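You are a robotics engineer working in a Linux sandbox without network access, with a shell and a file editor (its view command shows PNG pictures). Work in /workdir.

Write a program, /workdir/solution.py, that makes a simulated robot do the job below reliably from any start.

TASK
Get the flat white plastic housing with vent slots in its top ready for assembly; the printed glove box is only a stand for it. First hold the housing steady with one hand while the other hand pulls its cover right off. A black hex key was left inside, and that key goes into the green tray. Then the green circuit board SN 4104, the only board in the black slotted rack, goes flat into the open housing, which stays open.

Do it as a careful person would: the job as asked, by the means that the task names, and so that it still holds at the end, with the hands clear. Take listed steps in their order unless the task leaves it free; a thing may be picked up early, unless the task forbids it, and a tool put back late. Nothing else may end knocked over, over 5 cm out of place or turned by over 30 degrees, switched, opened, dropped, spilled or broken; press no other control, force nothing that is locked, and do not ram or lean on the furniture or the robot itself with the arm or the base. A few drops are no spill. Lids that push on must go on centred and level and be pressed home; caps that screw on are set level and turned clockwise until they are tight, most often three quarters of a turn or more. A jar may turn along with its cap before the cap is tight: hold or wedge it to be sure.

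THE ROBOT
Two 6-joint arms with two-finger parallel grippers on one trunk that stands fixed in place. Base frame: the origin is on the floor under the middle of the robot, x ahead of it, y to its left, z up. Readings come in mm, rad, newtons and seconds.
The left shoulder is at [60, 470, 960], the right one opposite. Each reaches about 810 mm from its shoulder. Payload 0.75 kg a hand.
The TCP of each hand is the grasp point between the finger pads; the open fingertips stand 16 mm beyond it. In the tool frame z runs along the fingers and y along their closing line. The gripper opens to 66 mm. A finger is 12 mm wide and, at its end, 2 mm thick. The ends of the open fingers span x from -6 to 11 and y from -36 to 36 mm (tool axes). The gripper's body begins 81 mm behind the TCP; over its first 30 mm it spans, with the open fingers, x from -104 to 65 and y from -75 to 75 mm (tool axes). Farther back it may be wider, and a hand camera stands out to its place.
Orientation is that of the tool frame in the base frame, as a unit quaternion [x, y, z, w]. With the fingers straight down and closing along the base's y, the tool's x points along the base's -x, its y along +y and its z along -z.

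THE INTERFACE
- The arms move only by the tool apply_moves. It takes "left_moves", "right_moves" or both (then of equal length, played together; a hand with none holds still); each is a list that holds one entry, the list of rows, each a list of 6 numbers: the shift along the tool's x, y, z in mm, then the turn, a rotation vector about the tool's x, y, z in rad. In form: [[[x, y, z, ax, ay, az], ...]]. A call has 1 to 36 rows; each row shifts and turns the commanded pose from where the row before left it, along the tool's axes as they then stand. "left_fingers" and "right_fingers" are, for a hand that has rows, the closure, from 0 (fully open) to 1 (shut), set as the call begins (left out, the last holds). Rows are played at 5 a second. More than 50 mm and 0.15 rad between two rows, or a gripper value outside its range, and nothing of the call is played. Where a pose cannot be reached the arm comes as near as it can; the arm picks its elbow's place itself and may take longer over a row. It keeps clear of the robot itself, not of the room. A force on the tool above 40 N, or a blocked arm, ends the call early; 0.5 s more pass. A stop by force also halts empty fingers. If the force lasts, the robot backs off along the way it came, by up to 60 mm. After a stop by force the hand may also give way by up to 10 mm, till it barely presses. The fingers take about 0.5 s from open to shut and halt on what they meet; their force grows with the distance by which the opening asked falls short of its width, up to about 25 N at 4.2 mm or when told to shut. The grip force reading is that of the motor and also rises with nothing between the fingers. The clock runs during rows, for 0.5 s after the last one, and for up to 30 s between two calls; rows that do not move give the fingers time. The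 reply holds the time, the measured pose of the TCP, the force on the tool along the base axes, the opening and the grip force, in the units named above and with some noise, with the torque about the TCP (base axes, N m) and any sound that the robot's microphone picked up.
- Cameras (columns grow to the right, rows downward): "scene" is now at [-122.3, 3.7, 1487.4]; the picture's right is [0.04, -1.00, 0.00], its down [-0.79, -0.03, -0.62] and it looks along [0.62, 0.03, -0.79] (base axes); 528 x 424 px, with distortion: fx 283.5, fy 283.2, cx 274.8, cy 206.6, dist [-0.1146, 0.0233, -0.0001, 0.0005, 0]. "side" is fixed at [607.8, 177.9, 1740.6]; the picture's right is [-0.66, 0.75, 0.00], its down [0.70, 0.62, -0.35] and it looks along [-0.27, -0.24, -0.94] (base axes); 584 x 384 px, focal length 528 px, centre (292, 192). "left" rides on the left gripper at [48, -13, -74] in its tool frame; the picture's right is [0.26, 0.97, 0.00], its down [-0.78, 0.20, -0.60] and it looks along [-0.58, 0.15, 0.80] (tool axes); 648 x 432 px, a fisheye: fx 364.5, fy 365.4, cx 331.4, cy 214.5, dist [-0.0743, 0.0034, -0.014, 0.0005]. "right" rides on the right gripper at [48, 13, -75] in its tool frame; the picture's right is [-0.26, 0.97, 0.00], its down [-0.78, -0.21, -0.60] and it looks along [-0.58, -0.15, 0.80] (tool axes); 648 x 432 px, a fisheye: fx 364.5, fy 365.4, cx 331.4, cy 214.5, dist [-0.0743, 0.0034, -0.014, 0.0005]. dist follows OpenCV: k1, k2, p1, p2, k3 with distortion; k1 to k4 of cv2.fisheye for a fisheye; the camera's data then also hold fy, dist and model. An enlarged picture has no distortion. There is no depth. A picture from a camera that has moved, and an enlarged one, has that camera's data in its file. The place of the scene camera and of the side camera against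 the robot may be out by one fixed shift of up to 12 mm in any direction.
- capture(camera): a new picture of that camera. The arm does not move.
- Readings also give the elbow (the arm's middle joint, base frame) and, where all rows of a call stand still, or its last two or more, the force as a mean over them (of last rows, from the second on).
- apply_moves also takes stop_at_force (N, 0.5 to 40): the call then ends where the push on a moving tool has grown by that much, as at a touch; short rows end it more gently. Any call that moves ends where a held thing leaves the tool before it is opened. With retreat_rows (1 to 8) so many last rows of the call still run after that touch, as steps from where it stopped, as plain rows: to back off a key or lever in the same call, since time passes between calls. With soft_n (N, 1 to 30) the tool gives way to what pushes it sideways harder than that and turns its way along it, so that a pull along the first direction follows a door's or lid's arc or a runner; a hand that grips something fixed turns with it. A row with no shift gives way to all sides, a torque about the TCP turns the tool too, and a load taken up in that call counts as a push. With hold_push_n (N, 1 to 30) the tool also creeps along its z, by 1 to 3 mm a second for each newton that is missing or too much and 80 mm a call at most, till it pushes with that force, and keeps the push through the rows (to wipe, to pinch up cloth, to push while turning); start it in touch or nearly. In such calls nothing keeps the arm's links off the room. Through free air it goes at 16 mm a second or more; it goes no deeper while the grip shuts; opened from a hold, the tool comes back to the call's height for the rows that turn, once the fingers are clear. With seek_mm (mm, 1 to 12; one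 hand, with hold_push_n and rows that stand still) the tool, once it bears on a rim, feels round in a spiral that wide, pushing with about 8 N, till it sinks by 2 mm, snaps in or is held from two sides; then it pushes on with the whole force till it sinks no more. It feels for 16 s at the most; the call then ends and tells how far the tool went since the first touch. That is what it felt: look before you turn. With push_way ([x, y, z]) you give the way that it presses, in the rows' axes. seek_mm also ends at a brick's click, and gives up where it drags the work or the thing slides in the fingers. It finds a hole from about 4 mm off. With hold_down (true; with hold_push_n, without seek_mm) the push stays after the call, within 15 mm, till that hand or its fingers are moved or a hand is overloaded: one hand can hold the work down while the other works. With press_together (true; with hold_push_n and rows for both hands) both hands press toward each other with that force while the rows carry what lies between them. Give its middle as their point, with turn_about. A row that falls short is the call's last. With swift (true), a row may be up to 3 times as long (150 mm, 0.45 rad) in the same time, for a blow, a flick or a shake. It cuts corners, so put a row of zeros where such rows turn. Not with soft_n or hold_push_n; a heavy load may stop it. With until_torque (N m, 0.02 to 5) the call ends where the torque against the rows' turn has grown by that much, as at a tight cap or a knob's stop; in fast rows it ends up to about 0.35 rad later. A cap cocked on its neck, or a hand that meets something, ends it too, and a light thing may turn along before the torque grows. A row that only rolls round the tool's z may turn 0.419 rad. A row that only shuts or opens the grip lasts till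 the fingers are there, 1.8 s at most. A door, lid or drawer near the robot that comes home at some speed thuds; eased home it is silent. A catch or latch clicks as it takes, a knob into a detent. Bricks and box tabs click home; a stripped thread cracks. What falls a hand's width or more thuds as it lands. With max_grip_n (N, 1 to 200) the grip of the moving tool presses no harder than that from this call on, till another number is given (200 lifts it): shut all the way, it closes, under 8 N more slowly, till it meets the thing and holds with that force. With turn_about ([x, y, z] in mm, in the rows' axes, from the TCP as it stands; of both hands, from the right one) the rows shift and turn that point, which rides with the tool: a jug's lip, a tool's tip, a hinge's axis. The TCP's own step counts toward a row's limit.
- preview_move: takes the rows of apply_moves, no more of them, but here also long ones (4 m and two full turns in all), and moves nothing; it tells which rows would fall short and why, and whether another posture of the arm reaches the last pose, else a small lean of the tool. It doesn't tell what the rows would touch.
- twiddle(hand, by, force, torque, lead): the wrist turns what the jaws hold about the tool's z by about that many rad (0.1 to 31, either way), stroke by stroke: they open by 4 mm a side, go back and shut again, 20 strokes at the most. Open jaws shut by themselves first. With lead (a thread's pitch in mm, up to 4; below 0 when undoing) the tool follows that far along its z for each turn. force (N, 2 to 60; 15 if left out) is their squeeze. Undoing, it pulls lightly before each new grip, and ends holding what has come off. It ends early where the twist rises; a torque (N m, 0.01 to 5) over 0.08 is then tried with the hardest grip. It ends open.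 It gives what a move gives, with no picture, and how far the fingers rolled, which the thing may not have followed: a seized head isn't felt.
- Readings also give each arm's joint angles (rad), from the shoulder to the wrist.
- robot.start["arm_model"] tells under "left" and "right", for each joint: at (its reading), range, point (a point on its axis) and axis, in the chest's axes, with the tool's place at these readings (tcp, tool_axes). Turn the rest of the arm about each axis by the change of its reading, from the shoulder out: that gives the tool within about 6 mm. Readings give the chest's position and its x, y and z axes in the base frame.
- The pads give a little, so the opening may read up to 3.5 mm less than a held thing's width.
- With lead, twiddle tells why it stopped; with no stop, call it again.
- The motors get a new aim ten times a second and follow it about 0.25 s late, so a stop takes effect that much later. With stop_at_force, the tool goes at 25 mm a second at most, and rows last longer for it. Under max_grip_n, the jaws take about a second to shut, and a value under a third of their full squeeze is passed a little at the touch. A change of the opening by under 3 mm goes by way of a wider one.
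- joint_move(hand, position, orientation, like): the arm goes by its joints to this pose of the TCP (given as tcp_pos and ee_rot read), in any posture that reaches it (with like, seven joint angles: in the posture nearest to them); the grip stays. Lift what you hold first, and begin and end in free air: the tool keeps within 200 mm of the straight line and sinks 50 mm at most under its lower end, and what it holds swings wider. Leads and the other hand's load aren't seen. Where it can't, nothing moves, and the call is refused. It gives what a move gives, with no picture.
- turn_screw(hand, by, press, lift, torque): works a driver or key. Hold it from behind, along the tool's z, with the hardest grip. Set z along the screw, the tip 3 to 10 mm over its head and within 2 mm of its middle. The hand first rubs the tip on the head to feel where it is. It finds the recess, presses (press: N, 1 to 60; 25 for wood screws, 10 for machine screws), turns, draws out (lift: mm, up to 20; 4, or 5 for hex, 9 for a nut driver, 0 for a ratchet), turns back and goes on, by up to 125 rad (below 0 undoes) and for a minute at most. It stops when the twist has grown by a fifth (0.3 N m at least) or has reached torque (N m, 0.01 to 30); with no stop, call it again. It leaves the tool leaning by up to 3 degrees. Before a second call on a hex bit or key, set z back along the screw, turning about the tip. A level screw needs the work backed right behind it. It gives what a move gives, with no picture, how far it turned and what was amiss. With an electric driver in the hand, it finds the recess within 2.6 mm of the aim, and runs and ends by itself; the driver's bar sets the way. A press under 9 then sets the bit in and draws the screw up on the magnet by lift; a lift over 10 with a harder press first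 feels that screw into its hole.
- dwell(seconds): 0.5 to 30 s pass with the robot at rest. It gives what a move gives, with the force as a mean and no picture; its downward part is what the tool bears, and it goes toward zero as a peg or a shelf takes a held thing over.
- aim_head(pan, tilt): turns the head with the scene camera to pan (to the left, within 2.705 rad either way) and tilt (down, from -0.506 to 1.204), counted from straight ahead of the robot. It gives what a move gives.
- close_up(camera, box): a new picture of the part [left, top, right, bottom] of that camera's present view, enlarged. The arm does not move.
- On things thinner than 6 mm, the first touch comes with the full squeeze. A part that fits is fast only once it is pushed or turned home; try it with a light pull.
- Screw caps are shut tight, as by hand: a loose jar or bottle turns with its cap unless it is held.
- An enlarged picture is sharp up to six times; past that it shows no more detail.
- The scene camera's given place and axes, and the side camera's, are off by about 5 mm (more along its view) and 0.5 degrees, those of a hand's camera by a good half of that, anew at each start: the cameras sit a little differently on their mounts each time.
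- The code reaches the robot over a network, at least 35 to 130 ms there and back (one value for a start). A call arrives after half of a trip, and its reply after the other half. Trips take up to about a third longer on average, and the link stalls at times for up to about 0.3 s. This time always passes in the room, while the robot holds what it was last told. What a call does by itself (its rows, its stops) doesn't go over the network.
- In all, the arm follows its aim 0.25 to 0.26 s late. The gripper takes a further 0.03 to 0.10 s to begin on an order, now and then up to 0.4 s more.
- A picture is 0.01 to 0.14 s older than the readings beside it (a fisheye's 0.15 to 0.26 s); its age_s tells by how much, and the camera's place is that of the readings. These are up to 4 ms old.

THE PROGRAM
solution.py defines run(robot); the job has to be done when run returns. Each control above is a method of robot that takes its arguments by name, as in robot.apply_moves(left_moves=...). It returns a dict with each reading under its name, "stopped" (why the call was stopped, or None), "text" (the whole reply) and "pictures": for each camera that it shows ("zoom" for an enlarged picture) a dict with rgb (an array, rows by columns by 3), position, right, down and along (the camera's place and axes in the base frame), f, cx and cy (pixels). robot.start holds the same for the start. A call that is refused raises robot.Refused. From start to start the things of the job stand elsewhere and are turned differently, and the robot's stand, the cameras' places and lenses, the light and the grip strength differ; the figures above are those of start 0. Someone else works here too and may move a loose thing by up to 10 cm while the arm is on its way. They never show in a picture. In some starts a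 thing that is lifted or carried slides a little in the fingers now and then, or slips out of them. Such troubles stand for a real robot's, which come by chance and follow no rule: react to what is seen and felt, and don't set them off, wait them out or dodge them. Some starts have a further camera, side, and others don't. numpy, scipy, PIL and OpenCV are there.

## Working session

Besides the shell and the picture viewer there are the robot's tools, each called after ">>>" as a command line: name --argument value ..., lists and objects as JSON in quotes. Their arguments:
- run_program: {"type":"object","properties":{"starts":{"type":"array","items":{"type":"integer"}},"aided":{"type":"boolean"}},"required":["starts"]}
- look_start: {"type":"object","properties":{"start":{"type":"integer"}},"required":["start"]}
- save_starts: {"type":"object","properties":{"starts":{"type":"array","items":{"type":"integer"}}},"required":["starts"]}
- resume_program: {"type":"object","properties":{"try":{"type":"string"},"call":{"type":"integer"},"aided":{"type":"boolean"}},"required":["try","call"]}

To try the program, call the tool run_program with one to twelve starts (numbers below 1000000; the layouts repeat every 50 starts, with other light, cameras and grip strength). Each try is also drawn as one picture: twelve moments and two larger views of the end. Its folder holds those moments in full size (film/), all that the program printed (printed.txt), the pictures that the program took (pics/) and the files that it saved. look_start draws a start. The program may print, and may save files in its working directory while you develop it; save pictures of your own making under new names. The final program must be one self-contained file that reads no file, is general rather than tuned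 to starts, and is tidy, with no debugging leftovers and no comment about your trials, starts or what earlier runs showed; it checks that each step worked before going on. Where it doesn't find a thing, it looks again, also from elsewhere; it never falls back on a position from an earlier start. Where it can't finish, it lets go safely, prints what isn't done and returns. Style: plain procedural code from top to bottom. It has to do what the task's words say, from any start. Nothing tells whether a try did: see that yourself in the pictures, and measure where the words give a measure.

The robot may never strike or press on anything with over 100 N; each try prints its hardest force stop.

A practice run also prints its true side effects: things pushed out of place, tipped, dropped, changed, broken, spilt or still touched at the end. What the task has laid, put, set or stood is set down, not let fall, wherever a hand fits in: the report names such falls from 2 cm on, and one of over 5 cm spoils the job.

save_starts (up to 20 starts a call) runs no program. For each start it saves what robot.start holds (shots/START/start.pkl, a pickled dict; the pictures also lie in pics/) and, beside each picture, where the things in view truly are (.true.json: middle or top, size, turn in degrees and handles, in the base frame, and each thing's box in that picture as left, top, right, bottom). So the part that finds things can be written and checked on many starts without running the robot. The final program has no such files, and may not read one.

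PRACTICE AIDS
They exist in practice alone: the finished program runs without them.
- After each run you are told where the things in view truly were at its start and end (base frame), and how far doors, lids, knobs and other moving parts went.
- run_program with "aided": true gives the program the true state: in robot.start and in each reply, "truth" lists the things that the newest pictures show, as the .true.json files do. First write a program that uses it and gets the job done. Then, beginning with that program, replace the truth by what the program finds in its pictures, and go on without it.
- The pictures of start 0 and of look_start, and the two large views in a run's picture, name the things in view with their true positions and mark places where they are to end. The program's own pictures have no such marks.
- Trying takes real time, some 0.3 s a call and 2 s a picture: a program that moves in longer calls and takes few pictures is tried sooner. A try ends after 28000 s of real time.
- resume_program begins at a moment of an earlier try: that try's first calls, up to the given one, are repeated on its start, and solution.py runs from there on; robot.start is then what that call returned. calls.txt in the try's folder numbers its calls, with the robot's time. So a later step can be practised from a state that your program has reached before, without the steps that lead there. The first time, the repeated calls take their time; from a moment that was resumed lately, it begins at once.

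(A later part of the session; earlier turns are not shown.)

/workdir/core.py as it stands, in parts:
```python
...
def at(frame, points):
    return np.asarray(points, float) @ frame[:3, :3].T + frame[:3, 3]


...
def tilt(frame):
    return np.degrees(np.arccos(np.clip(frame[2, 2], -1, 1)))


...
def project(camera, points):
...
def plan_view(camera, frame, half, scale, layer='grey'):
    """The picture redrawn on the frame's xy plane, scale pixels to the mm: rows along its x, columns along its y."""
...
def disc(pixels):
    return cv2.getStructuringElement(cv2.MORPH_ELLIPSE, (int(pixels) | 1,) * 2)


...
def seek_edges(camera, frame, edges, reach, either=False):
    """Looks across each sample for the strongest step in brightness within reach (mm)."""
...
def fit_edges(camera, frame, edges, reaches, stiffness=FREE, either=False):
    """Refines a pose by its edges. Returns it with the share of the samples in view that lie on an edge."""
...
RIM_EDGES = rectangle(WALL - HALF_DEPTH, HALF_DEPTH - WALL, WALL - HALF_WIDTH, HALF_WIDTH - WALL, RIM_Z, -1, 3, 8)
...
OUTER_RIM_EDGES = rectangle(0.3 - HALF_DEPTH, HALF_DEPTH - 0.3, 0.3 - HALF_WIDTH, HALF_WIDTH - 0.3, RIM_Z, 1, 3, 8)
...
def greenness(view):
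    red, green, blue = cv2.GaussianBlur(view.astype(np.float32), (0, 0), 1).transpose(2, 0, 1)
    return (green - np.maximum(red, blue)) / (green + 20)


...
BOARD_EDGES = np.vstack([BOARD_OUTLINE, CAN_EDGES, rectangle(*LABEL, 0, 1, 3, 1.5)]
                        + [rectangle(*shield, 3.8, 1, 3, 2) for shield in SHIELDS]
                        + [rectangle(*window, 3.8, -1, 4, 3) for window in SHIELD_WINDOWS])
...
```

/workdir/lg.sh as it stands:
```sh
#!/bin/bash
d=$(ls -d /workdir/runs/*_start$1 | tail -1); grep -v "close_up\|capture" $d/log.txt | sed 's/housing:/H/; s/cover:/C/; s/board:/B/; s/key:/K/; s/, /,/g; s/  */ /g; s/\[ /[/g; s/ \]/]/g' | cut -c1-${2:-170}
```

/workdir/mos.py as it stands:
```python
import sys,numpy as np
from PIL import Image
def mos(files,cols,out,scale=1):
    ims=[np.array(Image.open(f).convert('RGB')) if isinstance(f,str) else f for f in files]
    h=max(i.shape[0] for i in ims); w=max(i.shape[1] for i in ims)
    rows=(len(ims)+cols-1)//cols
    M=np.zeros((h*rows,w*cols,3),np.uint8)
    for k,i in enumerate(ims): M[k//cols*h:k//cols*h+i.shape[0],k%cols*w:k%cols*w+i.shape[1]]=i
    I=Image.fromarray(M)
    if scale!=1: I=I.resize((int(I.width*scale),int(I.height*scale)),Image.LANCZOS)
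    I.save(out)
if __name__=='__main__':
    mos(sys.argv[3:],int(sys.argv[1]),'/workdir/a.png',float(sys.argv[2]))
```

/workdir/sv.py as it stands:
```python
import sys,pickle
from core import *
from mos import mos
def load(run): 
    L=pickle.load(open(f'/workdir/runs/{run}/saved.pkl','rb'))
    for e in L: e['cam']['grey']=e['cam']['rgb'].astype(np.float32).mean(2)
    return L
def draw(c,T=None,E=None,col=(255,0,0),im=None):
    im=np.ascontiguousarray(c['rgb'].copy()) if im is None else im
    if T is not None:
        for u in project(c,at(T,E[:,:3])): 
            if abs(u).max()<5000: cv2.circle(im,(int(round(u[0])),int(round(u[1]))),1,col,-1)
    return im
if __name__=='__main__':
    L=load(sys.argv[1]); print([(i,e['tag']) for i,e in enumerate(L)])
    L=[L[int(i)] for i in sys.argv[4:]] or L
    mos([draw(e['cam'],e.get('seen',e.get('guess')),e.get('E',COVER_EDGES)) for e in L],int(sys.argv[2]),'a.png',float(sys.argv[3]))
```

```bash
cd /workdir; ./lg.sh 12 135 | grep -v "^ *File\|~~"| tail -36 | head -32; echo;  ./lg.sh 42 135 | grep -v "^ *File\|~~"| sed -n '14,200p' | grep -v "rP n1" | head -75
```

```text
#57 80s r n4 [499.1 31.5 957.5] lag[0.6 -1.5 -1.] d575 F19 op12.1/0 H[526,101,880]/-90/0 C[525,116,897]/-91/0 
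#58 81s r n2 [499.2 30.9 921.6] lag[0.5 -0.9 -0.1] d567 F7 op12.1/0 H[526,101,880]/-90/0 C[525,116,897]/-92/0 
 8 find_right_wall [523.5 98.1 900.9] h1.0 t0.0 0.6111111111111112
#60 83s r n2 [498.9 28.8 906.6] lag[0.8 -0.7 0.9] d563 F7 op12.1/0 H[526,101,880]/-90/0 C[525,116,897]/-92/0 
#61 85s r n5 [500.8 30.2 897.8] lag[-1.1 -2.1 -12.2] d561 F10 op11.5/0 H[526,101,880]/-90/0 C[526,117,897]/-91/0 
#62 86s r n0 [501.2 30.2 897.7] lag[-1.5 -2.1 -12.2] d561 F11 op11.9/0 H[526,101,880]/-90/0 C[526,117,897]/-91/0 
#63 88s r n2 [502.1 31.1 924.1] lag[-0.9 -0.8 -1.4] d566 F7 op12.0/0 H[526,101,880]/-90/0 C[526,117,897]/-91/0 
#64 89s r n1 [500. 28.9 921.5] lag[-0.1 -0.9 0.] d566 F24 op12.0/0 H[526,101,880]/-90/0 C[526,117,897]/-91/0 
 9 find_right_wall [523.5 97.7 900.9] h1.0 t0.0 0.4722222222222222
#66 90s r n2 [499.4 27.9 905.6] lag[0.6 -0.3 1.9] d563 F6 op12.0/0 H[526,101,880]/-90/0 C[526,117,897]/-91/0 
#67 92s r n5 [501.2 28.6 894.9] lag[-1.3 -1. -9.3] d560 F10 op11.8/0 H[526,101,880]/-90/0 C[527,118,897]/-91/0 
#68 94s r n0 [501.6 28.7 894.8] lag[-1.7 -1. -9.2] d560 F10 op11.6/0 H[526,101,880]/-90/0 C[528,118,897]/-90/0 
#69 95s r n2 [501.8 29.9 919.9] lag[-0.2 -1.3 -0.1] d564 F8 op12.0/0 H[526,101,880]/-90/0 C[528,118,897]/-91/0 
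#70 96s r n1 [498.2 29.5 922.] lag[1.5 -1.7 -0.5] d565 F8 op12.0/0 H[526,101,880]/-90/0 C[528,118,897]/-91/0 
 10 find_right_wall [523.5 97.8 900.9] h1.0 t0.0 0.5833333333333334
#72 98s r n2 [497.9 27.8 899.4] lag[1.8 0. 8.2] d562 F15 op12.0/0 H[526,101,880]/-90/0 C[528,118,897]/-91/0 
#73 99s r n2 [500.2 28.9 911.2] lag[-0.4 -1. -3.6] d564 F21 op12.0/0 H[526,101,880]/-90/0 C[528,118,897]/-91/0 
#74 100s r n1 [500.1 28.9 911.4] lag[-0.3 -1. -3.5] d563 F16 op12.0/0 H[526,101,880]/-90/0 C[528,118,897]/-91/0 
#75 101s r n1 [499.5 28.3 904.6] lag[0.2 -0.4 2.9] d563 F10 op12.0/0 H[526,101,880]/-90/0 C[528,118,897]/-91/0 
#76 103s r n4 [501.6 29.4 894.9] lag[-1.7 -1.7 -9.3] d561 F13 op11.6/0 H[526,101,879]/-90/0 C[529,119,897]/-90/0 
#77 105s r n0 [501.9 29.3 894.9] lag[-2.1 -1.6 -9.4] d561 F12 op11.8/0 H[526,101,879]/-90/0 C[529,119,897]/-90/0 
#78 106s r n2 [501.8 28.3 917.6] lag[0.1 1. 2.3] d564 F8 op12.1/0 H[526,101,880]/-90/0 C[529,119,897]/-90/0 
#79 107s r n1 [498.4 29.3 921.9] lag[1.3 -1.4 -0.3] d565 F11 op12.1/0 H[526,101,880]/-90/0 C[529,119,897]/-90/0 
 11 find_right_wall [523.5 97.7 900.9] h1.0 t0.0 0.5277777777777778
#81 109s r n2 [498.8 28.1 902.2] lag[0.9 -0.3 5.3] d562 F9 op12.1/0 H[526,101,880]/-90/0 C[529,119,897]/-90/0 
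#82 110s r n1 [500.7 28.7 908.6] lag[-1. -0.9 -1.] d564 F16 op12.1/0 H[526,101,880]/-90/0 C[529,119,897]/-90/0 
#83 112s r n5 [501.2 29. 894.7] lag[-1.3 -1.3 -9.1] d561 F11 op11.7/0 H[526,101,879]/-90/0 C[529,120,897]/-90/0 
#84 114s r n0 [501.4 29.1 894.7] lag[-1.6 -1.4 -9.2] d561 F11 op12.1/0 H[527,101,879]/-90/0 C[529,120,897]/-90/0 
#85 115s r n2 [500.7 30.2 918.] lag[0.8 -1.1 1.7] d565 F9 op12.1/0 H[527,101,880]/-90/0 C[529,120,897]/-90/0 
Traceback (most recent call last):

#18 30s l n3 [448.8 -7.2 885.2] lag[0.3 0.1 0.3] d476 F17 op56.2/0 H[440,-94,880]/-90/0 C[440,-94,897]/-90/0 
#19 31s l n2 [449. -13.5 885.2] lag[0.1 -1.6 -0.7] d480 F18 op56.2/0 H[440,-94,880]/-90/0 C[440,-94,897]/-90/0 
#20 32s l n1 [450.2 -13.6 883.3] lag[-0.9 -1.4 1.1] d481 F18 op56.2/0 H[440,-94,880]/-90/0 C[440,-94,897]/-90/0 
#21 38s r n28 [452.5 -95.8 988.1] lag[0. -1.7 -4.1] d567 F25 op65.9/0 H[440,-95,880]/-90/0 C[440,-95,897]/-90/0 
 3 find_cover [443.6 -87.1 901.3] h-6.7 t2.1 
#23 40s r n2 [449.1 -100.9 1018.4] lag[-2.3 -0.1 -4.7] d565 F29 op65.9/0 H[440,-95,880]/-90/0 C[440,-95,897]/-90/0 
 4 find_cover [439.6 -89.9 911.8] h0.0 t0.1 
#25 42s r n5 [439.2 -186.3 935.2] lag[0.4 0.3 -1.9] d470 F19 op11.4/0 H[440,-95,880]/-90/0 C[440,-95,897]/-90/0 
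#26 44s r n4 [438.7 -180.5 908.3] lag[0.8 -1.6 0.1] d465 F7 op11.4/0 H[440,-95,880]/-90/0 C[440,-95,897]/-90/0 
#27 45s r n2 [440. -172.9 908.1] lag[-0.4 -0.1 0.3] d471 F17 op11.4/0 H[440,-95,880]/-90/0 C[440,-95,897]/-90/0 
#29 47s lP n1 [450.9 -14.6 884.9] lag[-1.3 -0.4 -1.3] d482 F20 op56.2/0 H[440,-95,880]/-91/0 C[440,-95,897]/-91/0 
#31 49s lP n1 [450. -13.4 885.1] lag[-1.8 -2.3 -1.5] d480 F20 op56.2/0 H[440,-94,880]/-90/0 C[440,-94,897]/-90/0 
#33 51s lP n1 [451. -13. 885.1] lag[-3.3 -4.2 -1.4] d480 F10 op55.7/1 H[441,-93,880]/-91/0 C[441,-93,897]/-91/0 
#35 53s lP n1 [451.4 -12.7 883.3] lag[-5.6 -6.1 -0.3] d480 F10 op55.9/0 H[442,-94,880]/-90/0 C[442,-94,897]/-91/0 
#37 55s lP n1 [451.1 -12.9 883.1] lag[-6.8 -7.5 -0.2] d480 F16 op56.3/0 H[442,-93,880]/-90/0 C[442,-93,897]/-90/0 
#39 57s lP n1 [450.9 -13.2 883.] lag[-7.9 -8.7 -0.3] d480 F11 op56.1/0 H[442,-93,880]/-90/0 C[442,-93,897]/-90/0 
#41 59s lP n1 [446.1 -17.7 881.4] lag[-1.1 -2.2 1.3] d480 F20 op56.1/0 H[438,-100,880]/-89/0 C[438,-83,897]/-92/0 
#42 60s l n2 [449.6 -13.9 887.] lag[-0.5 -1.2 -2.5] d481 F9 op56.1/0 H[438,-100,880]/-89/0 C[440,-81,899]/-93/2 
#43 62s r n4 [440.4 -152.6 908.6] lag[-1. 2.8 -0.3] d487 F22 op11.1/0 H[438,-100,880]/-89/0 C[445,-78,899]/-91/2 
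#44 63s r n1 [441.2 -152.2 908.1] lag[-1.6 2.1 0.3] d486 F19 op11.2/0 H[438,-100,880]/-89/0 C[446,-77,900]/-91/2 
#45 64s r n1 [440.3 -155. 908.8] lag[0.9 -1.2 -0.7] d483 F20 op11.3/0 H[438,-100,880]/-89/0 C[445,-79,899]/-91/8 
#46 65s r n4 [440.6 -158. 959.6] lag[-0.2 -0. -0.8] d500 F9 op11.3/0 H[438,-100,880]/-89/0 C[445,-79,899]/-91/10 
#47 68s r n8 [444.1 -79. 984.3] lag[-1.4 1.1 -0.2] d565 F26 op65.7/0 H[438,-100,880]/-89/0 C[445,-79,899]/-90/11 
 5 find_cover [443.9 -74.3 912.9] h-0.6 t11.9 
#49 70s r n3 [441.5 -97.4 1014.2] lag[-1. 0.9 -0.6] d520 F24 op65.7/0 H[438,-100,880]/-89/0 C[445,-80,900]/-90/13 
 6 find_cover [426.5 -87.3 911.] h-0.3 t1.8 
#51 71s r n1 [435.6 -103.5 1014.2] lag[-2.1 1.4 -0.6] d509 F22 op65.7/0 H[438,-100,880]/-89/0 C[445,-80,900]/-90/14 
 7 find_cover [425.8 -91.5 909.4] h-0.4 t0.4 
 8 find_right_wall [439.5 -100.8 911.] h0.2 t0.0 0.625
#54 73s l n4 [452.3 24.4 896.4] lag[0.1 0.3 -0.5] d459 F20 op55.9/0 H[438,-100,880]/-89/0 C[445,-79,897]/-91/0 
#55 75s l n5 [452.3 34.5 965.7] lag[-0. -0.1 0.8] d464 F9 op55.9/0 H[438,-100,880]/-89/0 C[445,-79,897]/-91/0 
#56 81s r n25 [231.9 -560.6 1117.6] lag[-1.9 0.6 2.4] d404 F13 op65.7/0 H[438,-100,880]/-89/0 C[445,-79,897]/-91/0 
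#57 82s l n2 [456.6 -13.1 972.4] lag[2.8 -1.3 0.1] d499 F19 op66.0/0 H[438,-100,880]/-89/0 C[445,-79,897]/-91/0 
 9 find_cover [454.9 -75.4 909.3] h-0.6 t0.1 
#59 84s l n3 [457. 16.7 907.8] lag[-1.4 0.3 -1.3] d471 F6 op55.9/0 H[438,-100,880]/-89/0 C[445,-79,897]/-91/0 
#60 85s l n3 [455. 8.5 885.2] lag[0.6 -1.5 0.3] d474 F17 op55.9/0 H[438,-100,880]/-89/0 C[445,-79,897]/-91/0 
#61 86s l n2 [455. 0.6 884.5] lag[0.6 -1.6 -0.] d478 F17 op55.9/0 H[438,-100,880]/-89/0 C[445,-79,897]/-91/0 
#62 87s l n1 [455.1 0.4 884.3] lag[0.7 -1.3 0.1] d478 F16 op55.9/0 H[438,-100,880]/-89/0 C[445,-79,897]/-91/0 
#63 93s r n25 [459.9 -86.3 1012.1] lag[1.6 -0.7 1.5] d531 F21 op65.7/0 H[438,-100,880]/-89/0 C[445,-79,897]/-91/0 
 10 find_cover [427.5 -89.8 914.7] h-0.2 t13.3 
#65 95s r n3 [446.2 -81.5 983.6] lag[0.3 0.4 0.5] d562 F27 op65.7/0 H[438,-100,880]/-89/0 C[445,-79,897]/-91/0 
 11 find_cover [445.4 -75.5 908.6] h-0.8 t1.5 
#67 96s r n1 [447.7 -82.2 984.7] lag[-0.5 0.2 -0.6] d563 F24 op65.7/0 H[438,-100,880]/-89/0 C[445,-79,897]/-91/0 
 12 find_cover [444.2 -73.8 911.] h-0.7 t0.2 
#69 98s r n5 [442.7 -170.6 930.1] lag[0.6 0.6 1.2] d480 F19 op11.9/0 H[438,-100,880]/-89/0 C[445,-79,897]/-91/0 
#70 100s r n4 [443.3 -167.7 908.6] lag[-0.1 1.7 -2.2] d474 F8 op11.9/0 H[438,-100,880]/-89/0 C[445,-79,897]/-91/0 
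#71 101s r n1 [442.5 -167.6 906.6] lag[0.7 1.6 -0.3] d474 F16 op11.9/0 H[438,-100,880]/-89/0 C[445,-79,897]/-91/0 
#72 102s r n3 [443.1 -159.3 904.6] lag[0.1 2.3 1.7] d480 F18 op12.0/0 H[438,-99,880]/-89/0 C[445,-78,897]/-91/0 
#73 103s r n1 [443.2 -158.4 906.2] lag[0. 1.4 0.1] d481 F19 op12.0/0 H[438,-98,880]/-89/0 C[445,-77,897]/-91/0 
#81 111s l n1 [454.6 0.1 886.5] lag[1. -1.1 -2.] d479 F19 op55.9/0 H[438,-97,880]/-89/0 C[446,-68,897]/-91/0 
#82 113s r n4 [445.3 -138.7 906.3] lag[-2.1 4.7 0.] d496 F21 op11.4/0 H[438,-97,880]/-89/0 C[448,-63,898]/-90/2 
#83 114s r n2 [445.7 -136.6 907.2] lag[-2.4 2.5 -0.8] d497 F20 op11.9/0 H[438,-97,880]/-89/0 C[448,-61,899]/-90/3 
#84 116s r n2 [445.2 -135.4 907.5] lag[-1.8 1.5 -0.9] d498 F19 op11.9/0 H[438,-97,880]/-89/0 C[447,-60,899]/-90/3 
#85 116s r n1 [445.6 -140. 910.5] lag[-0.4 0.5 -3.] d495 F20 op12.0/0 H[438,-97,880]/-89/0 C[447,-60,899]/-90/5 
#86 118s r n4 [444.7 -144.3 960.8] lag[0.9 1.4 -0.3] d509 F8 op12.0/0 H[438,-97,880]/-89/0 C[447,-60,899]/-90/6 
#87 120s r n8 [443.8 -58.2 963.9] lag[0.9 -1.3 0.4] d571 F28 op65.5/0 H[438,-97,880]/-89/0 C[447,-61,899]/-89/6 
 13 find_cover [445.7 -55.1 913.1] h0.5 t5.8 
#89 122s r n3 [448.5 -69.7 1013.3] lag[0.5 -0.7 0.3] d564 F29 op65.5/0 H[438,-97,880]/-89/0 C[447,-61,899]/-89/6 
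 14 find_cover [438.2 -63.1 912.3] h0.7 t0.5 
 15 find_right_wall [444.1 -75.5 911.] h-0.2 t0.0 0.3870967741935484
#92 126s r n11 [417.3 -145.6 947.3] lag[1.5 0.7 -0.5] d466 F20 op12.0/0 H[438,-97,880]/-89/0 C[447,-61,899]/-89/6 
#93 127s r n1 [419.9 -145.7 930.1] lag[-1. 0.7 -1.2] d460 F7 op12.0/0 H[438,-97,880]/-89/0 C[447,-61,899]/-89/7 
 16 find_right_wall None 0.23529411764705882
#95 128s r n2 [419.1 -145.6 915.4] lag[-0.2 0.7 -0.5] d454 F7 op12.0/0 H[438,-97,880]/-89/0 C[447,-61,899]/-89/7 
#96 130s r n5 [419.1 -145. 892.8] lag[-0.2 -0. 0.] d449 F8 op12.0/0 H[438,-97,880]/-89/0 C[447,-61,899]/-89/7 
#97 132s r n0 [419.2 -144.4 891.9] lag[-0.3 -0.6 0.9] d448 F7 op0.0/25 H[438,-97,880]/-89/0 C[447,-61,899]/-89/8 
#98 134s r n0 [419.1 -144.6 891.6] lag[-0.1 -0.4 1.3] d448 F4 op12.2/0 H[438,-98,880]/-89/0 C[447,-62,899]/-89/7 
#99 135s r n2 [418.9 -145.5 918.9] lag[0.2 0.9 -2.4] d457 F9 op12.2/0 H[437,-98,880]/-89/0 C[446,-63,899]/-89/6 
#100 136s r n1 [417.7 -146.8 928.8] lag[1.2 1.9 -0.] d459 F9 op12.2/0 H[437,-98,880]/-89/0 C[446,-63,899]/-89/7 
 17 find_right_wall None 0.1875
#102 137s r n2 [419.8 -146.9 916.5] lag[-0.9 2. -1.7] d456 F7 op12.2/0 H[437,-98,880]/-89/0 C[446,-63,899]/-89/7 
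#103 138s r n1 [419.7 -146.8 914.4] lag[-0.9 1.9 0.4] d456 F6 op12.2/0 H[437,-98,880]/-89/0 C[446,-63,899]/-89/7 
#104 139s r n1 [418.6 -145.8 914.8] lag[0.3 0.9 0.] d456 F15 op12.2/0 H[437,-98,880]/-89/0 C[446,-63,899]/-89/7 
#105 141s r n5 [418.6 -145.4 891.8] lag[0.3 0.4 1.] d448 F6 op12.2/0 H[437,-98,880]/-89/0 C[446,-63,900]/-89/8 
#106 143s r n0 [417.9 -145.1 891.1] lag[1.1 0.1 1.7] d448 F5 op0.0/26 H[437,-98,880]/-89/0 C[446,-63,900]/-89/8 
```

```bash
cd /workdir; ./lg.sh 3 135 | awk '/find_rim/{f=1} f' | grep -v "^#.*lP n1\|^#.*rP n1" | sed 's/lag\[[^]]*\] d[0-9]* F[0-9]* //' | cut -c1-105 | head -150 | grep "find_\|fit_\|n0\|stopped\|plan\|corners"
```

```text
 12 find_rim [444.8 1.5 898.8] h-0.5 t1.5 (0.5579937304075235,0.9153605015673981,(0.0),np
 13 find_rim [445.1 4.1 900.9] h-0.4 t0.0 (0.5754716981132075,0.9211356466876972,(0.0),np
 14 fit_key [400.9 1.9 874.4] h86.4 t180.0 0.9404761904761905
 15 find_key [400.9 1.9 874.4] h86.4 t180.0 
 16 fit_key [400.1 1.7 874.4] h81.3 t180.0 0.9047619047619048
#113 191s l n0 [402.5 -0.8 879.5] op0.0/26 H[442,3,879]/-91/0 K[415,14,872]/-81/0 
 17 find_rim [442.3 3.8 902.5] h-0.4 t0.1 (0.5904761904761905,0.8543689320388349,(0.0),np
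 18 fit_key [401.6 1.9 874.4] h-3.7 t180.0 0.9047619047619048
 19 find_key [401.6 1.9 874.4] h-3.7 t180.0 
 20 fit_key [401. 1.6 874.4] h51.3 t180.0 0.9047619047619048
#125 208s l n0 [401.8 -0.2 875.8] op4.6/32 H[442,2,879]/-90/0 K[419,7,872]/-100/0 
 21 find_tray None ((38.0,10.0),np.int32(294))
 22 find_tray [458.6 253.9 814.4] h44.0 t0.0 ((173.49725341796875,158.26112365722656),np.int32(26431))
 23 find_tray None ((9.339361190795898,40.0333251953125),np.int32(272))
 24 find_tray [458.6 253.9 814.4] h44.0 t0.0 ((173.63409423828125,158.29153442382812),np.int32(26452))
 25 find_tray None ((8.666704177856445,29.298065185546875),np.int32(198))
 26 find_tray [458.6 253.9 814.4] h44.0 t0.0 ((173.5400848388672,158.2389373779297),np.int32(26436))
#158 269s l n0 [446.4 239.5 809.5] op17.3/0 H[442,2,880]/-90/0 K[462,245,806]/-103/0 
#160 273s l n0 [447.9 238.6 873.8] op65.6/0 H[442,2,880]/-90/0 K[462,245,806]/-103/0 
 27 find_tray [437.9 260.5 826.9] h44.0 t0.0 ((154.92079162597656,149.67620849609375),np.int32(22310))
 28 fit_key [445.1 237.8 808.4] h180.0 t180.0 0.9880952380952381
 29 find_key [445.1 237.8 808.4] h180.0 t180.0 
 30 find_board [458. -270.3 872.6] h-0.2 t0.3 ((0.7684955),0.9069767441860465)
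plan [0. 0.6 -0.8] 17.0 0 0
 31 find_rim [434. -1. 898.4] h-0.0 t11.7 (0.44375,0.7491039426523297,(-0.0),(-
 32 find_rim [422.3 3.3 893.4] h-0.0 t10.8 (0.41324921135646686,0.8270440251572327,(0.0),n
 33 find_rim [438.6 2.7 900.3] h-0.1 t0.5 (0.453125,0.7816455696202531,(-0.0),(
 34 find_rim [438.5 3. 900.7] h0.0 t0.0 (0.6070287539936102,0.7986577181208053,(-0.0),n
 35 find_board [451. -261.6 865.1] h0.9 t0.9 ((0.852716),1.0)
 36 find_rim [443.4 -8.2 912.2] h-0.5 t0.0 (0.85625,0.861198738170347,(0.0),(0.0
 37 find_board [453.3 -261.8 865.2] h1.3 t0.2 ((0.8090557),0.8367346938775511)
#194 334s r n0 [466.5 -267.8 869.6] op15.8/33 H[442,2,880]/-90/0 B[459,-262,868]/-90/0 
 38 find_rim [444.3 -7.9 910.8] h-0.4 t0.0 (0.85625,0.9059561128526645,(0.0),(0.
#201 343s r n18 [466. -265.5 946.2] op0.0/26 H[442,2,880]/-90/0 B[471,-259,839]/-90/24 stopped in row 2 (
 39 find_board None ((0.32164106),0.11188811188811189)
#217 365s r n0 [453.1 -4.8 875.5] op24.9/0 H[435,3,880]/-90/0 B[471,-259,839]/-90/24 
 40 find_rim [432.1 3.4 901.8] h-0.1 t0.1 (0.569620253164557,0.7974683544303798,(-0.0),np
 41 find_board None ((0.28605554),0.17207792207792208)
 42 find_board [510.3 -285.5 800.7] h17.3 t1.5 ((0.6020945),0.569620253164557)
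plan [0. 0.4 -0.9] 17.0 0 0
 43 find_rim [434.7 3.3 903.3] h-0.3 t0.2 (0.48125,0.8871473354231975,(0.0),(0.
 44 find_rim [433.9 3.1 901.7] h-0.1 t0.0 (0.5993589743589743,0.7821782178217822,(-0.0),n
 45 find_board [450.5 -246.6 788.3] h5.0 t1.7 ((0.554465),0.3355263157894737)
 46 find_board None ((0.7050034),0.2719033232628399)
 47 find_board [466.8 -258.1 826.7] h2.0 t3.5 ((0.68491906),0.4155844155844156)
 48 find_board [465.5 -250.7 818.1] h2.8 t1.4 ((0.7239828),0.3535031847133758)
 49 find_rim [436.1 -7.4 912.2] h-0.5 t0.0 (0.88125,0.839622641509434,(0.0),(0.0
 50 find_board [466.7 -258.2 826.4] h2.3 t0.4 ((0.7383136),0.3079268292682927)
 51 find_board [509.5 -283.2 803.6] h20.5 t0.9 ((0.5987755),0.6483870967741936)
plan [0. 0.4 -0.9] 17.0 0 0
 52 find_rim [436.8 5.1 894.9] h-0.3 t5.8 (0.6107594936708861,0.828,(-0.0),(-0.
 53 find_rim [434.1 2.6 911.7] h-0.4 t0.4 (0.5579937304075235,0.889589905362776,(0.0),np.
 54 find_rim [433.5 3.2 901.6] h-0.2 t0.0 (0.6025641025641025,0.8193979933110368,(0.0),np
```

```bash
cd /workdir; ./lg.sh 3 140 | awk '/ 16 fit_key/{f=1} f' | head -12; echo ...; ./lg.sh 3 140 | awk '/ 20 fit_key/{f=1} f' | head -16; echo ...; ./lg.sh 3 150 | awk '/ 37 find_board/{f=1} f' | head -24 | grep -v "rP n1"; echo ...;  ./lg.sh 3 150 | awk '/ 54 find_rim/{f=1} f' | grep "find_\|n0\|stopped\|plan\|corners"; python3 - <<'E'
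from sv import *
L=load('026_start3')
mos([draw(L[21]['cam']),draw(L[31]['cam'],L[31]['seen'],RIM_EDGES),draw(L[32]['cam'],L[32]['seen'],RIM_EDGES),draw(L[42]['cam'],L[42]['seen'],BOARD_EDGES),draw(L[47]['cam'],L[47]['seen'],BOARD_EDGES),draw(L[-1]['cam'])],3,'a.png',0.62)
E
```

```text
 16 fit_key [400.1 1.7 874.4] h81.3 t180.0 0.9047619047619048
#107 183s l n1 [400. 2.6 908.2] lag[0.1 -0.9 -0.7] d533 F8 op20.4/0 H[444,3,880]/-91/0 K[414,14,872]/-82/0 
#108 184s l n3 [400.9 1.1 892.1] lag[-0.7 0.7 -4.5] d529 F9 op20.4/0 H[444,3,880]/-91/0 K[414,14,872]/-82/0 
#109 186s l n1 [400.9 0.6 891.3] lag[-1.2 0.7 -3.7] d530 F19 op20.3/0 H[444,3,880]/-91/0 K[413,14,872]/-82/0 
#110 186s l n1 [400.3 0.6 890.3] lag[-0.4 0.8 -2.7] d530 F9 op19.9/0 H[443,3,880]/-91/0 K[412,14,872]/-82/0 
#111 188s l n1 [401.7 0.8 888.2] lag[-1.6 0.8 -0.7] d531 F7 op20.2/0 H[443,3,880]/-91/0 K[412,14,872]/-82/0 
#112 189s lP n4 [405.3 -0.3 882.8] lag[-5.2 2. -7.7] d528 F14 op20.1/0 H[443,3,879]/-91/0 K[412,14,872]/-82/0 
#113 191s l n0 [402.5 -0.8 879.5] lag[-2.4 2.5 -4.5] d528 F11 op0.0/26 H[442,3,879]/-91/0 K[415,14,872]/-81/0 
#114 193s l n3 [402.7 -1.5 895.8] lag[-0.2 0.7 -4.3] d530 F8 op0.0/26 H[442,3,880]/-91/0 K[415,14,872]/-81/0 
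#115 194s l n5 [402.6 -1.9 944.1] lag[0.1 0.4 -3.3] d544 F9 op0.0/26 H[442,3,880]/-91/0 K[415,14,872]/-81/0 
#116 196s l n3 [448.5 26.8 947.3] lag[-1.8 -0.5 6.3] d561 F25 op66.0/0 H[442,3,880]/-91/0 K[415,14,872]/-81/0 
 17 find_rim [442.3 3.8 902.5] h-0.4 t0.1 (0.5904761904761905,0.8543689320388349,(0.0),np
...
 20 fit_key [401. 1.6 874.4] h51.3 t180.0 0.9047619047619048
#120 201s l n1 [401.9 2.8 906.7] lag[-0.9 -1.2 1.7] d528 F7 op13.9/0 H[442,3,880]/-91/0 K[415,14,872]/-81/0 
#121 202s l n3 [401.6 2.2 888.1] lag[-0.6 -0.6 0.3] d524 F6 op13.9/0 H[442,3,880]/-91/0 K[415,14,872]/-81/0 
#122 204s lP n4 [401.6 2.1 875.7] lag[-0.6 -0.5 0.2] d522 F8 op13.9/0 H[442,3,880]/-91/0 K[415,14,872]/-81/0 
#123 205s lP n1 [401.7 1.3 875.5] lag[-0.7 0.3 -1.7] d521 F11 op13.8/0 H[442,3,880]/-91/0 K[415,14,872]/-81/0 
#124 206s lP n1 [402.1 0.7 875.5] lag[-1. 0.9 -3.6] d521 F10 op13.8/0 H[442,2,880]/-90/0 K[415,13,872]/-81/0 
#125 208s l n0 [401.8 -0.2 875.8] lag[-0.7 1.8 -4.] d521 F11 op4.6/32 H[442,2,879]/-90/0 K[419,7,872]/-100/0 
#126 209s l n3 [402.1 1. 886.7] lag[-0.3 -1.2 1.1] d523 F9 op4.6/33 H[442,2,880]/-90/0 K[419,8,883]/-101/0 
#127 211s l n5 [401.8 1.4 932.2] lag[0.3 -0.4 -0.4] d534 F9 op4.6/34 H[442,2,880]/-90/0 K[418,8,929]/-101/0 
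#128 212s l n1 [401.2 2.2 940.3] lag[0.6 -0.8 -0.4] d535 F9 op4.6/33 H[442,2,880]/-90/0 K[418,9,937]/-101/0 
#129 215s l n12 [473.6 291.8 934.1] lag[0.7 -0.4 5.3] d470 F16 op4.7/33 H[442,2,880]/-90/0 K[490,299,929]/-101/7 
#130 216s l n1 [473. 291.4 915.9] lag[1.2 0.1 1.8] d463 F6 op4.7/33 H[442,2,880]/-90/0 K[490,298,911]/-101/7 
 21 find_tray None ((38.0,10.0),np.int32(294))
#132 217s l n1 [472.8 290. 937.1] lag[0.3 1.3 2.4] d470 F8 op4.7/33 H[442,2,880]/-90/0 K[489,297,932]/-101/7 
#133 224s l n28 [230. 560.8 1116.9] lag[0. -0.8 3.1] d421 F13 op4.6/33 H[442,2,880]/-90/0 K[240,547,1117]/-180/30 
 22 find_tray [458.6 253.9 814.4] h44.0 t0.0 ((173.49725341796875,158.26112365722656),np.int32(26431))
...
 37 find_board [453.3 -261.8 865.2] h1.3 t0.2 ((0.8090557),0.8367346938775511)
#190 328s r n1 [465.1 -267. 901.1] lag[1.2 -0.8 -1.6] d430 F6 op31.1/0 H[442,2,880]/-90/0 B[458,-262,868]/-90/0 
#191 329s r n2 [465.5 -267.5 887.2] lag[1. -0.6 0.3] d428 F6 op31.1/0 H[442,2,880]/-90/0 B[458,-262,868]/-90/0 
#192 331s rP n5 [465.9 -268.1 870.8] lag[0.5 0. 0.2] d424 F6 op31.1/0 H[442,2,880]/-90/0 B[458,-262,868]/-90/0 
#194 334s r n0 [466.5 -267.8 869.6] lag[-0. -0.2 -0.6] d424 F6 op15.8/33 H[442,2,880]/-90/0 B[459,-262,868]/-90/0 
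#195 336s r n4 [465.5 -267.8 880.4] lag[1. -0. 1.2] d424 F12 op15.8/33 H[442,2,880]/-90/0 B[458,-262,879]/-90/0 
#196 338s r n5 [464.9 -268.3 926.2] lag[0.6 0.5 0.7] d436 F11 op15.8/33 H[442,2,880]/-90/0 B[456,-262,925]/-90/0 
 38 find_rim [444.3 -7.9 910.8] h-0.4 t0.0 (0.85625,0.9059561128526645,(0.0),(0.
#200 342s r n2 [465.2 -267.8 945.2] lag[-0.4 -0.6 -1.6] d442 F10 op0.0/26 H[442,2,880]/-90/0 B[471,-264,842]/-90/27 
#201 343s r n18 [466. -265.5 946.2] lag[-0. 0. 0.] d443 F3 op0.0/26 H[442,2,880]/-90/0 B[471,-259,839]/-90/24 stopped in row 2 (right hand): the held 
#202 347s r n18 [452. -5.7 946.5] lag[-0.5 2.1 -3.7] d543 F24 op0.0/26 H[442,2,880]/-90/0 B[471,-259,839]/-90/24 
#203 348s r n2 [451.8 -5.4 929.1] lag[-0.3 1.9 -2.6] d540 F7 op0.0/26 H[442,2,880]/-90/0 B[471,-259,839]/-90/24 
 39 find_board None ((0.32164106),0.11188811188811189)
#205 350s r n3 [451. -6.4 911.5] lag[0.5 2.9 -1.] d534 F7 op0.0/25 H[442,2,880]/-90/0 B[471,-259,839]/-90/24 
#206 352s r n1 [450.8 -5.5 911.4] lag[0.7 2. -0.8] d535 F22 op0.0/26 H[442,2,880]/-90/0 B[471,-259,839]/-90/24 
#207 352s r n1 [450.9 -5.3 911.4] lag[0.4 1.8 -0.9] d536 F20 op0.0/26 H[442,2,880]/-90/0 B[471,-259,839]/-90/24 
#208 354s r n1 [450.9 -5.2 911.2] lag[0.2 1.7 -0.7] d536 F17 op0.0/26 H[442,2,880]/-90/0 B[471,-259,839]/-90/24 
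#209 354s r n1 [451.3 -5. 910.] lag[-0.2 1.6 0.5] d536 F17 op0.0/26 H[442,2,880]/-90/0 B[471,-259,839]/-90/24 
#210 356s r n1 [451.4 -4.9 910.] lag[-0. 1.5 0.6] d536 F8 op0.0/26 H[442,2,880]/-90/0 B[471,-259,839]/-90/24 
#211 356s r n1 [451.4 -4.9 909.9] lag[-0. 1.5 0.7] d536 F19 op0.0/25 H[442,2,880]/-90/0 B[471,-259,839]/-90/24 
#212 358s rP n5 [451.6 -5.2 893.4] lag[-0.2 1.8 -0.8] d532 F8 op0.0/25 H[442,2,880]/-90/0 B[471,-259,839]/-90/24 
#213 360s rP n4 [451.6 -5.4 878.] lag[-0.2 1.9 0.] d529 F8 op0.0/26 H[442,2,880]/-90/0 B[471,-259,839]/-90/24 
...
 54 find_rim [433.5 3.2 901.6] h-0.2 t0.0 (0.6025641025641025,0.8193979933110368,(0.0),np
 55 find_board None ((0.5580544),0.24115755627009647)
 56 find_board [469.1 -259.7 839.8] h-9.5 t2.7 ((0.6155408),0.4895833333333333)
 57 find_board [468.5 -255. 843.2] h-2.2 t4.7 ((0.7184259),0.4195583596214511)
 58 find_rim [436.1 -7.4 912.1] h-0.5 t0.0 (0.90625,0.9182389937106918,(0.0),(0.
 59 find_board None ((0.68426526),0.23652694610778444)
#292 505s r n0 [488.4 -262.8 850.7] lag[0.7 1.3 -2.1] d461 F9 op16.0/33 H[435,2,880]/-90/0 B[478,-259,839]/-90/24 
 60 find_rim [437. -7.3 910.6] h-0.6 t0.0 (0.878125,0.9341692789968652,(0.0),(0
 61 find_board [434.9 -4. 915.8] h-1.4 t2.9 ((0.5126765),0.34527687296416937)
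#312 533s r n0 [445.1 -0.5 882.6] lag[0.1 2.4 0.5] d563 F7 op24.8/0 H[435,3,880]/-90/0 B[434,7,878]/-90/0 
 62 find_rim [434.4 3.4 901.9] h-0.4 t0.1 (0.446875,0.8503184713375797,(0.0),(0
 63 find_board [433.2 7.9 875.] h0.2 t0.5 ((0.8921331),0.997093023255814)
corners [-55.4 -58.6 -28.8 -56.8 66.4 -29. 54.6 -57.4 -28. 53.2 67.6 -28.1]
```

View /workdir/a.png

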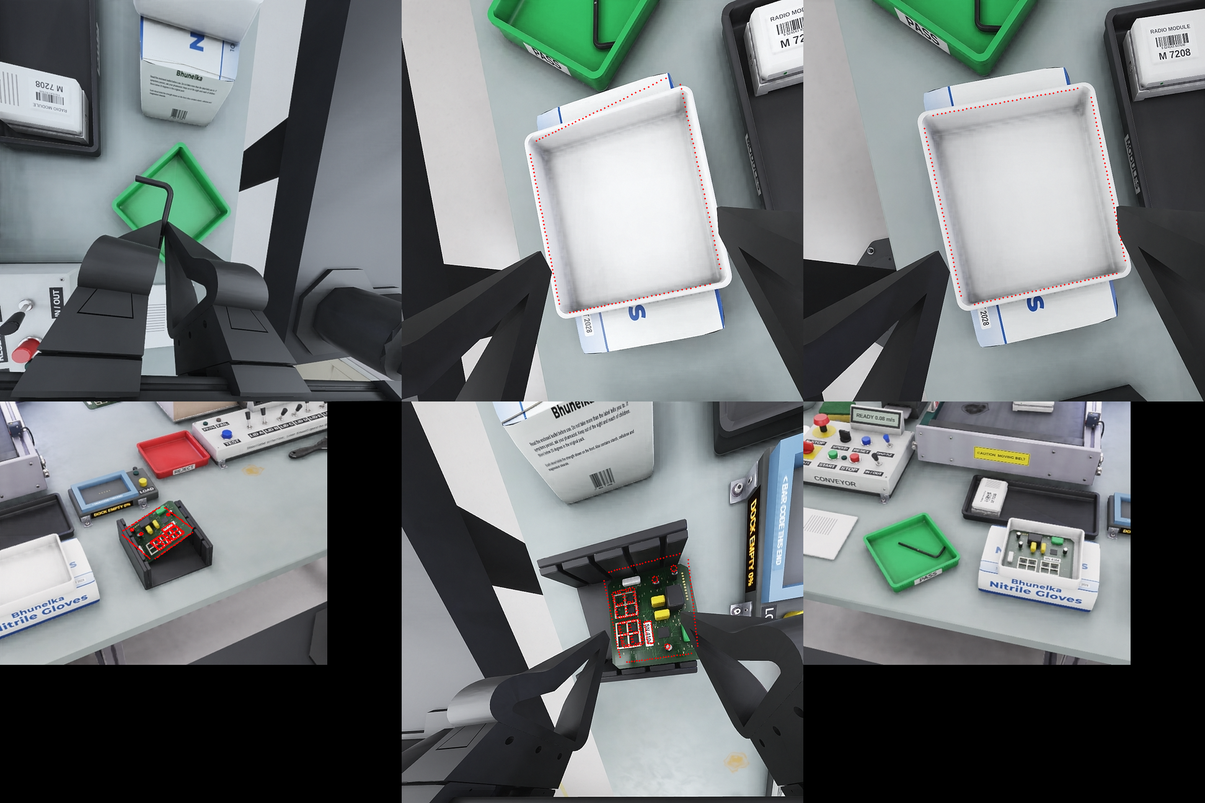

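```bash
cd /workdir; python3 - <<'E'
from sv import *
L=load('026_start3')
e=L[21]; print(e['args'][0][:3,3],e['cam']['pose'][:3,3])
g=greenness(plan_view(e['cam'],e['args'][0],200,1,'rgb'))>0.2
g=cv2.morphologyEx(g.astype(np.uint8), cv2.MORPH_CLOSE, disc(9))
_, labels, stats, _ = cv2.connectedComponentsWithStats(g)
for l in range(1,len(stats)): print(stats[l,4],cv2.minAreaRect(np.argwhere(labels==l)))
E=np.vstack([RIM_EDGES,OUTER_RIM_EDGES])
for i in (31,32,33,40,52,53,62):
    e=L[i]; f,s=fit_edges(e['cam'],e['seen'],E,(1,))
    px,ac,seen=seek_edges(e['cam'],f,E,1); miss=((px-project(e['cam'],at(f,E[:,:3])))*ac).sum(1); ok=seen&(abs(miss)<1)
    print(i,round(tilt(f),1),round(s,2),[round(ok[np.all(E[:,6:9]==w,1)&(np.arange(len(E))<len(RIM_EDGES))==1].mean(),1) for w in (-X,X,-Y,Y)],[round(ok[np.all(E[:,6:9]==w,1)&(np.arange(len(E))>=len(RIM_EDGES))].mean(),1) for w in (X,-X,Y,-Y)])
E
```

```text
[458.52340066 254.01038277 826.91039337] [ 489.00975887  293.65938964 1018.57140004]
11917 ((160.93341064453125, 186.76991271972656), (99.03448486328125, 148.862060546875), 43.602821350097656)
294 ((199.0, 281.0), (38.0, 10.0), 90.0)
4534 ((233.00001525878906, 202.5), (84.14570617675781, 70.00357055664062), 45.0)
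31 11.7 0.75 [np.float64(1.0), np.float64(1.0), np.float64(1.0), np.float64(0.2)] [np.float64(0.9), np.float64(0.1), np.float64(1.0), np.float64(0.1)]
32 10.8 0.83 [np.float64(1.0), np.float64(0.8), np.float64(0.0), np.float64(1.0)] [np.float64(1.0), np.float64(0.7), np.float64(1.0), np.float64(1.0)]
33 0.5 0.78 [np.float64(1.0), np.float64(0.7), np.float64(0.0), np.float64(1.0)] [np.float64(0.8), np.float64(0.8), np.float64(1.0), np.float64(0.9)]
40 0.1 0.81 [np.float64(0.8), np.float64(0.9), np.float64(0.0), np.float64(1.0)] [np.float64(0.7), np.float64(1.0), np.float64(1.0), np.float64(1.0)]
52 5.8 0.83 [np.float64(0.9), np.float64(0.7), np.float64(1.0), np.float64(0.9)] [np.float64(0.0), np.float64(0.8), np.float64(1.0), np.float64(0.0)]
53 0.4 0.88 [np.float64(0.8), np.float64(0.8), np.float64(1.0), np.float64(1.0)] [np.float64(0.8), np.float64(0.8), np.float64(1.0), np.float64(0.8)]
62 0.1 0.84 [np.float64(1.0), np.float64(0.4), np.float64(1.0), np.float64(1.0)] [np.float64(1.0), np.float64(0.7), np.float64(1.0), np.float64(0.5)]
```

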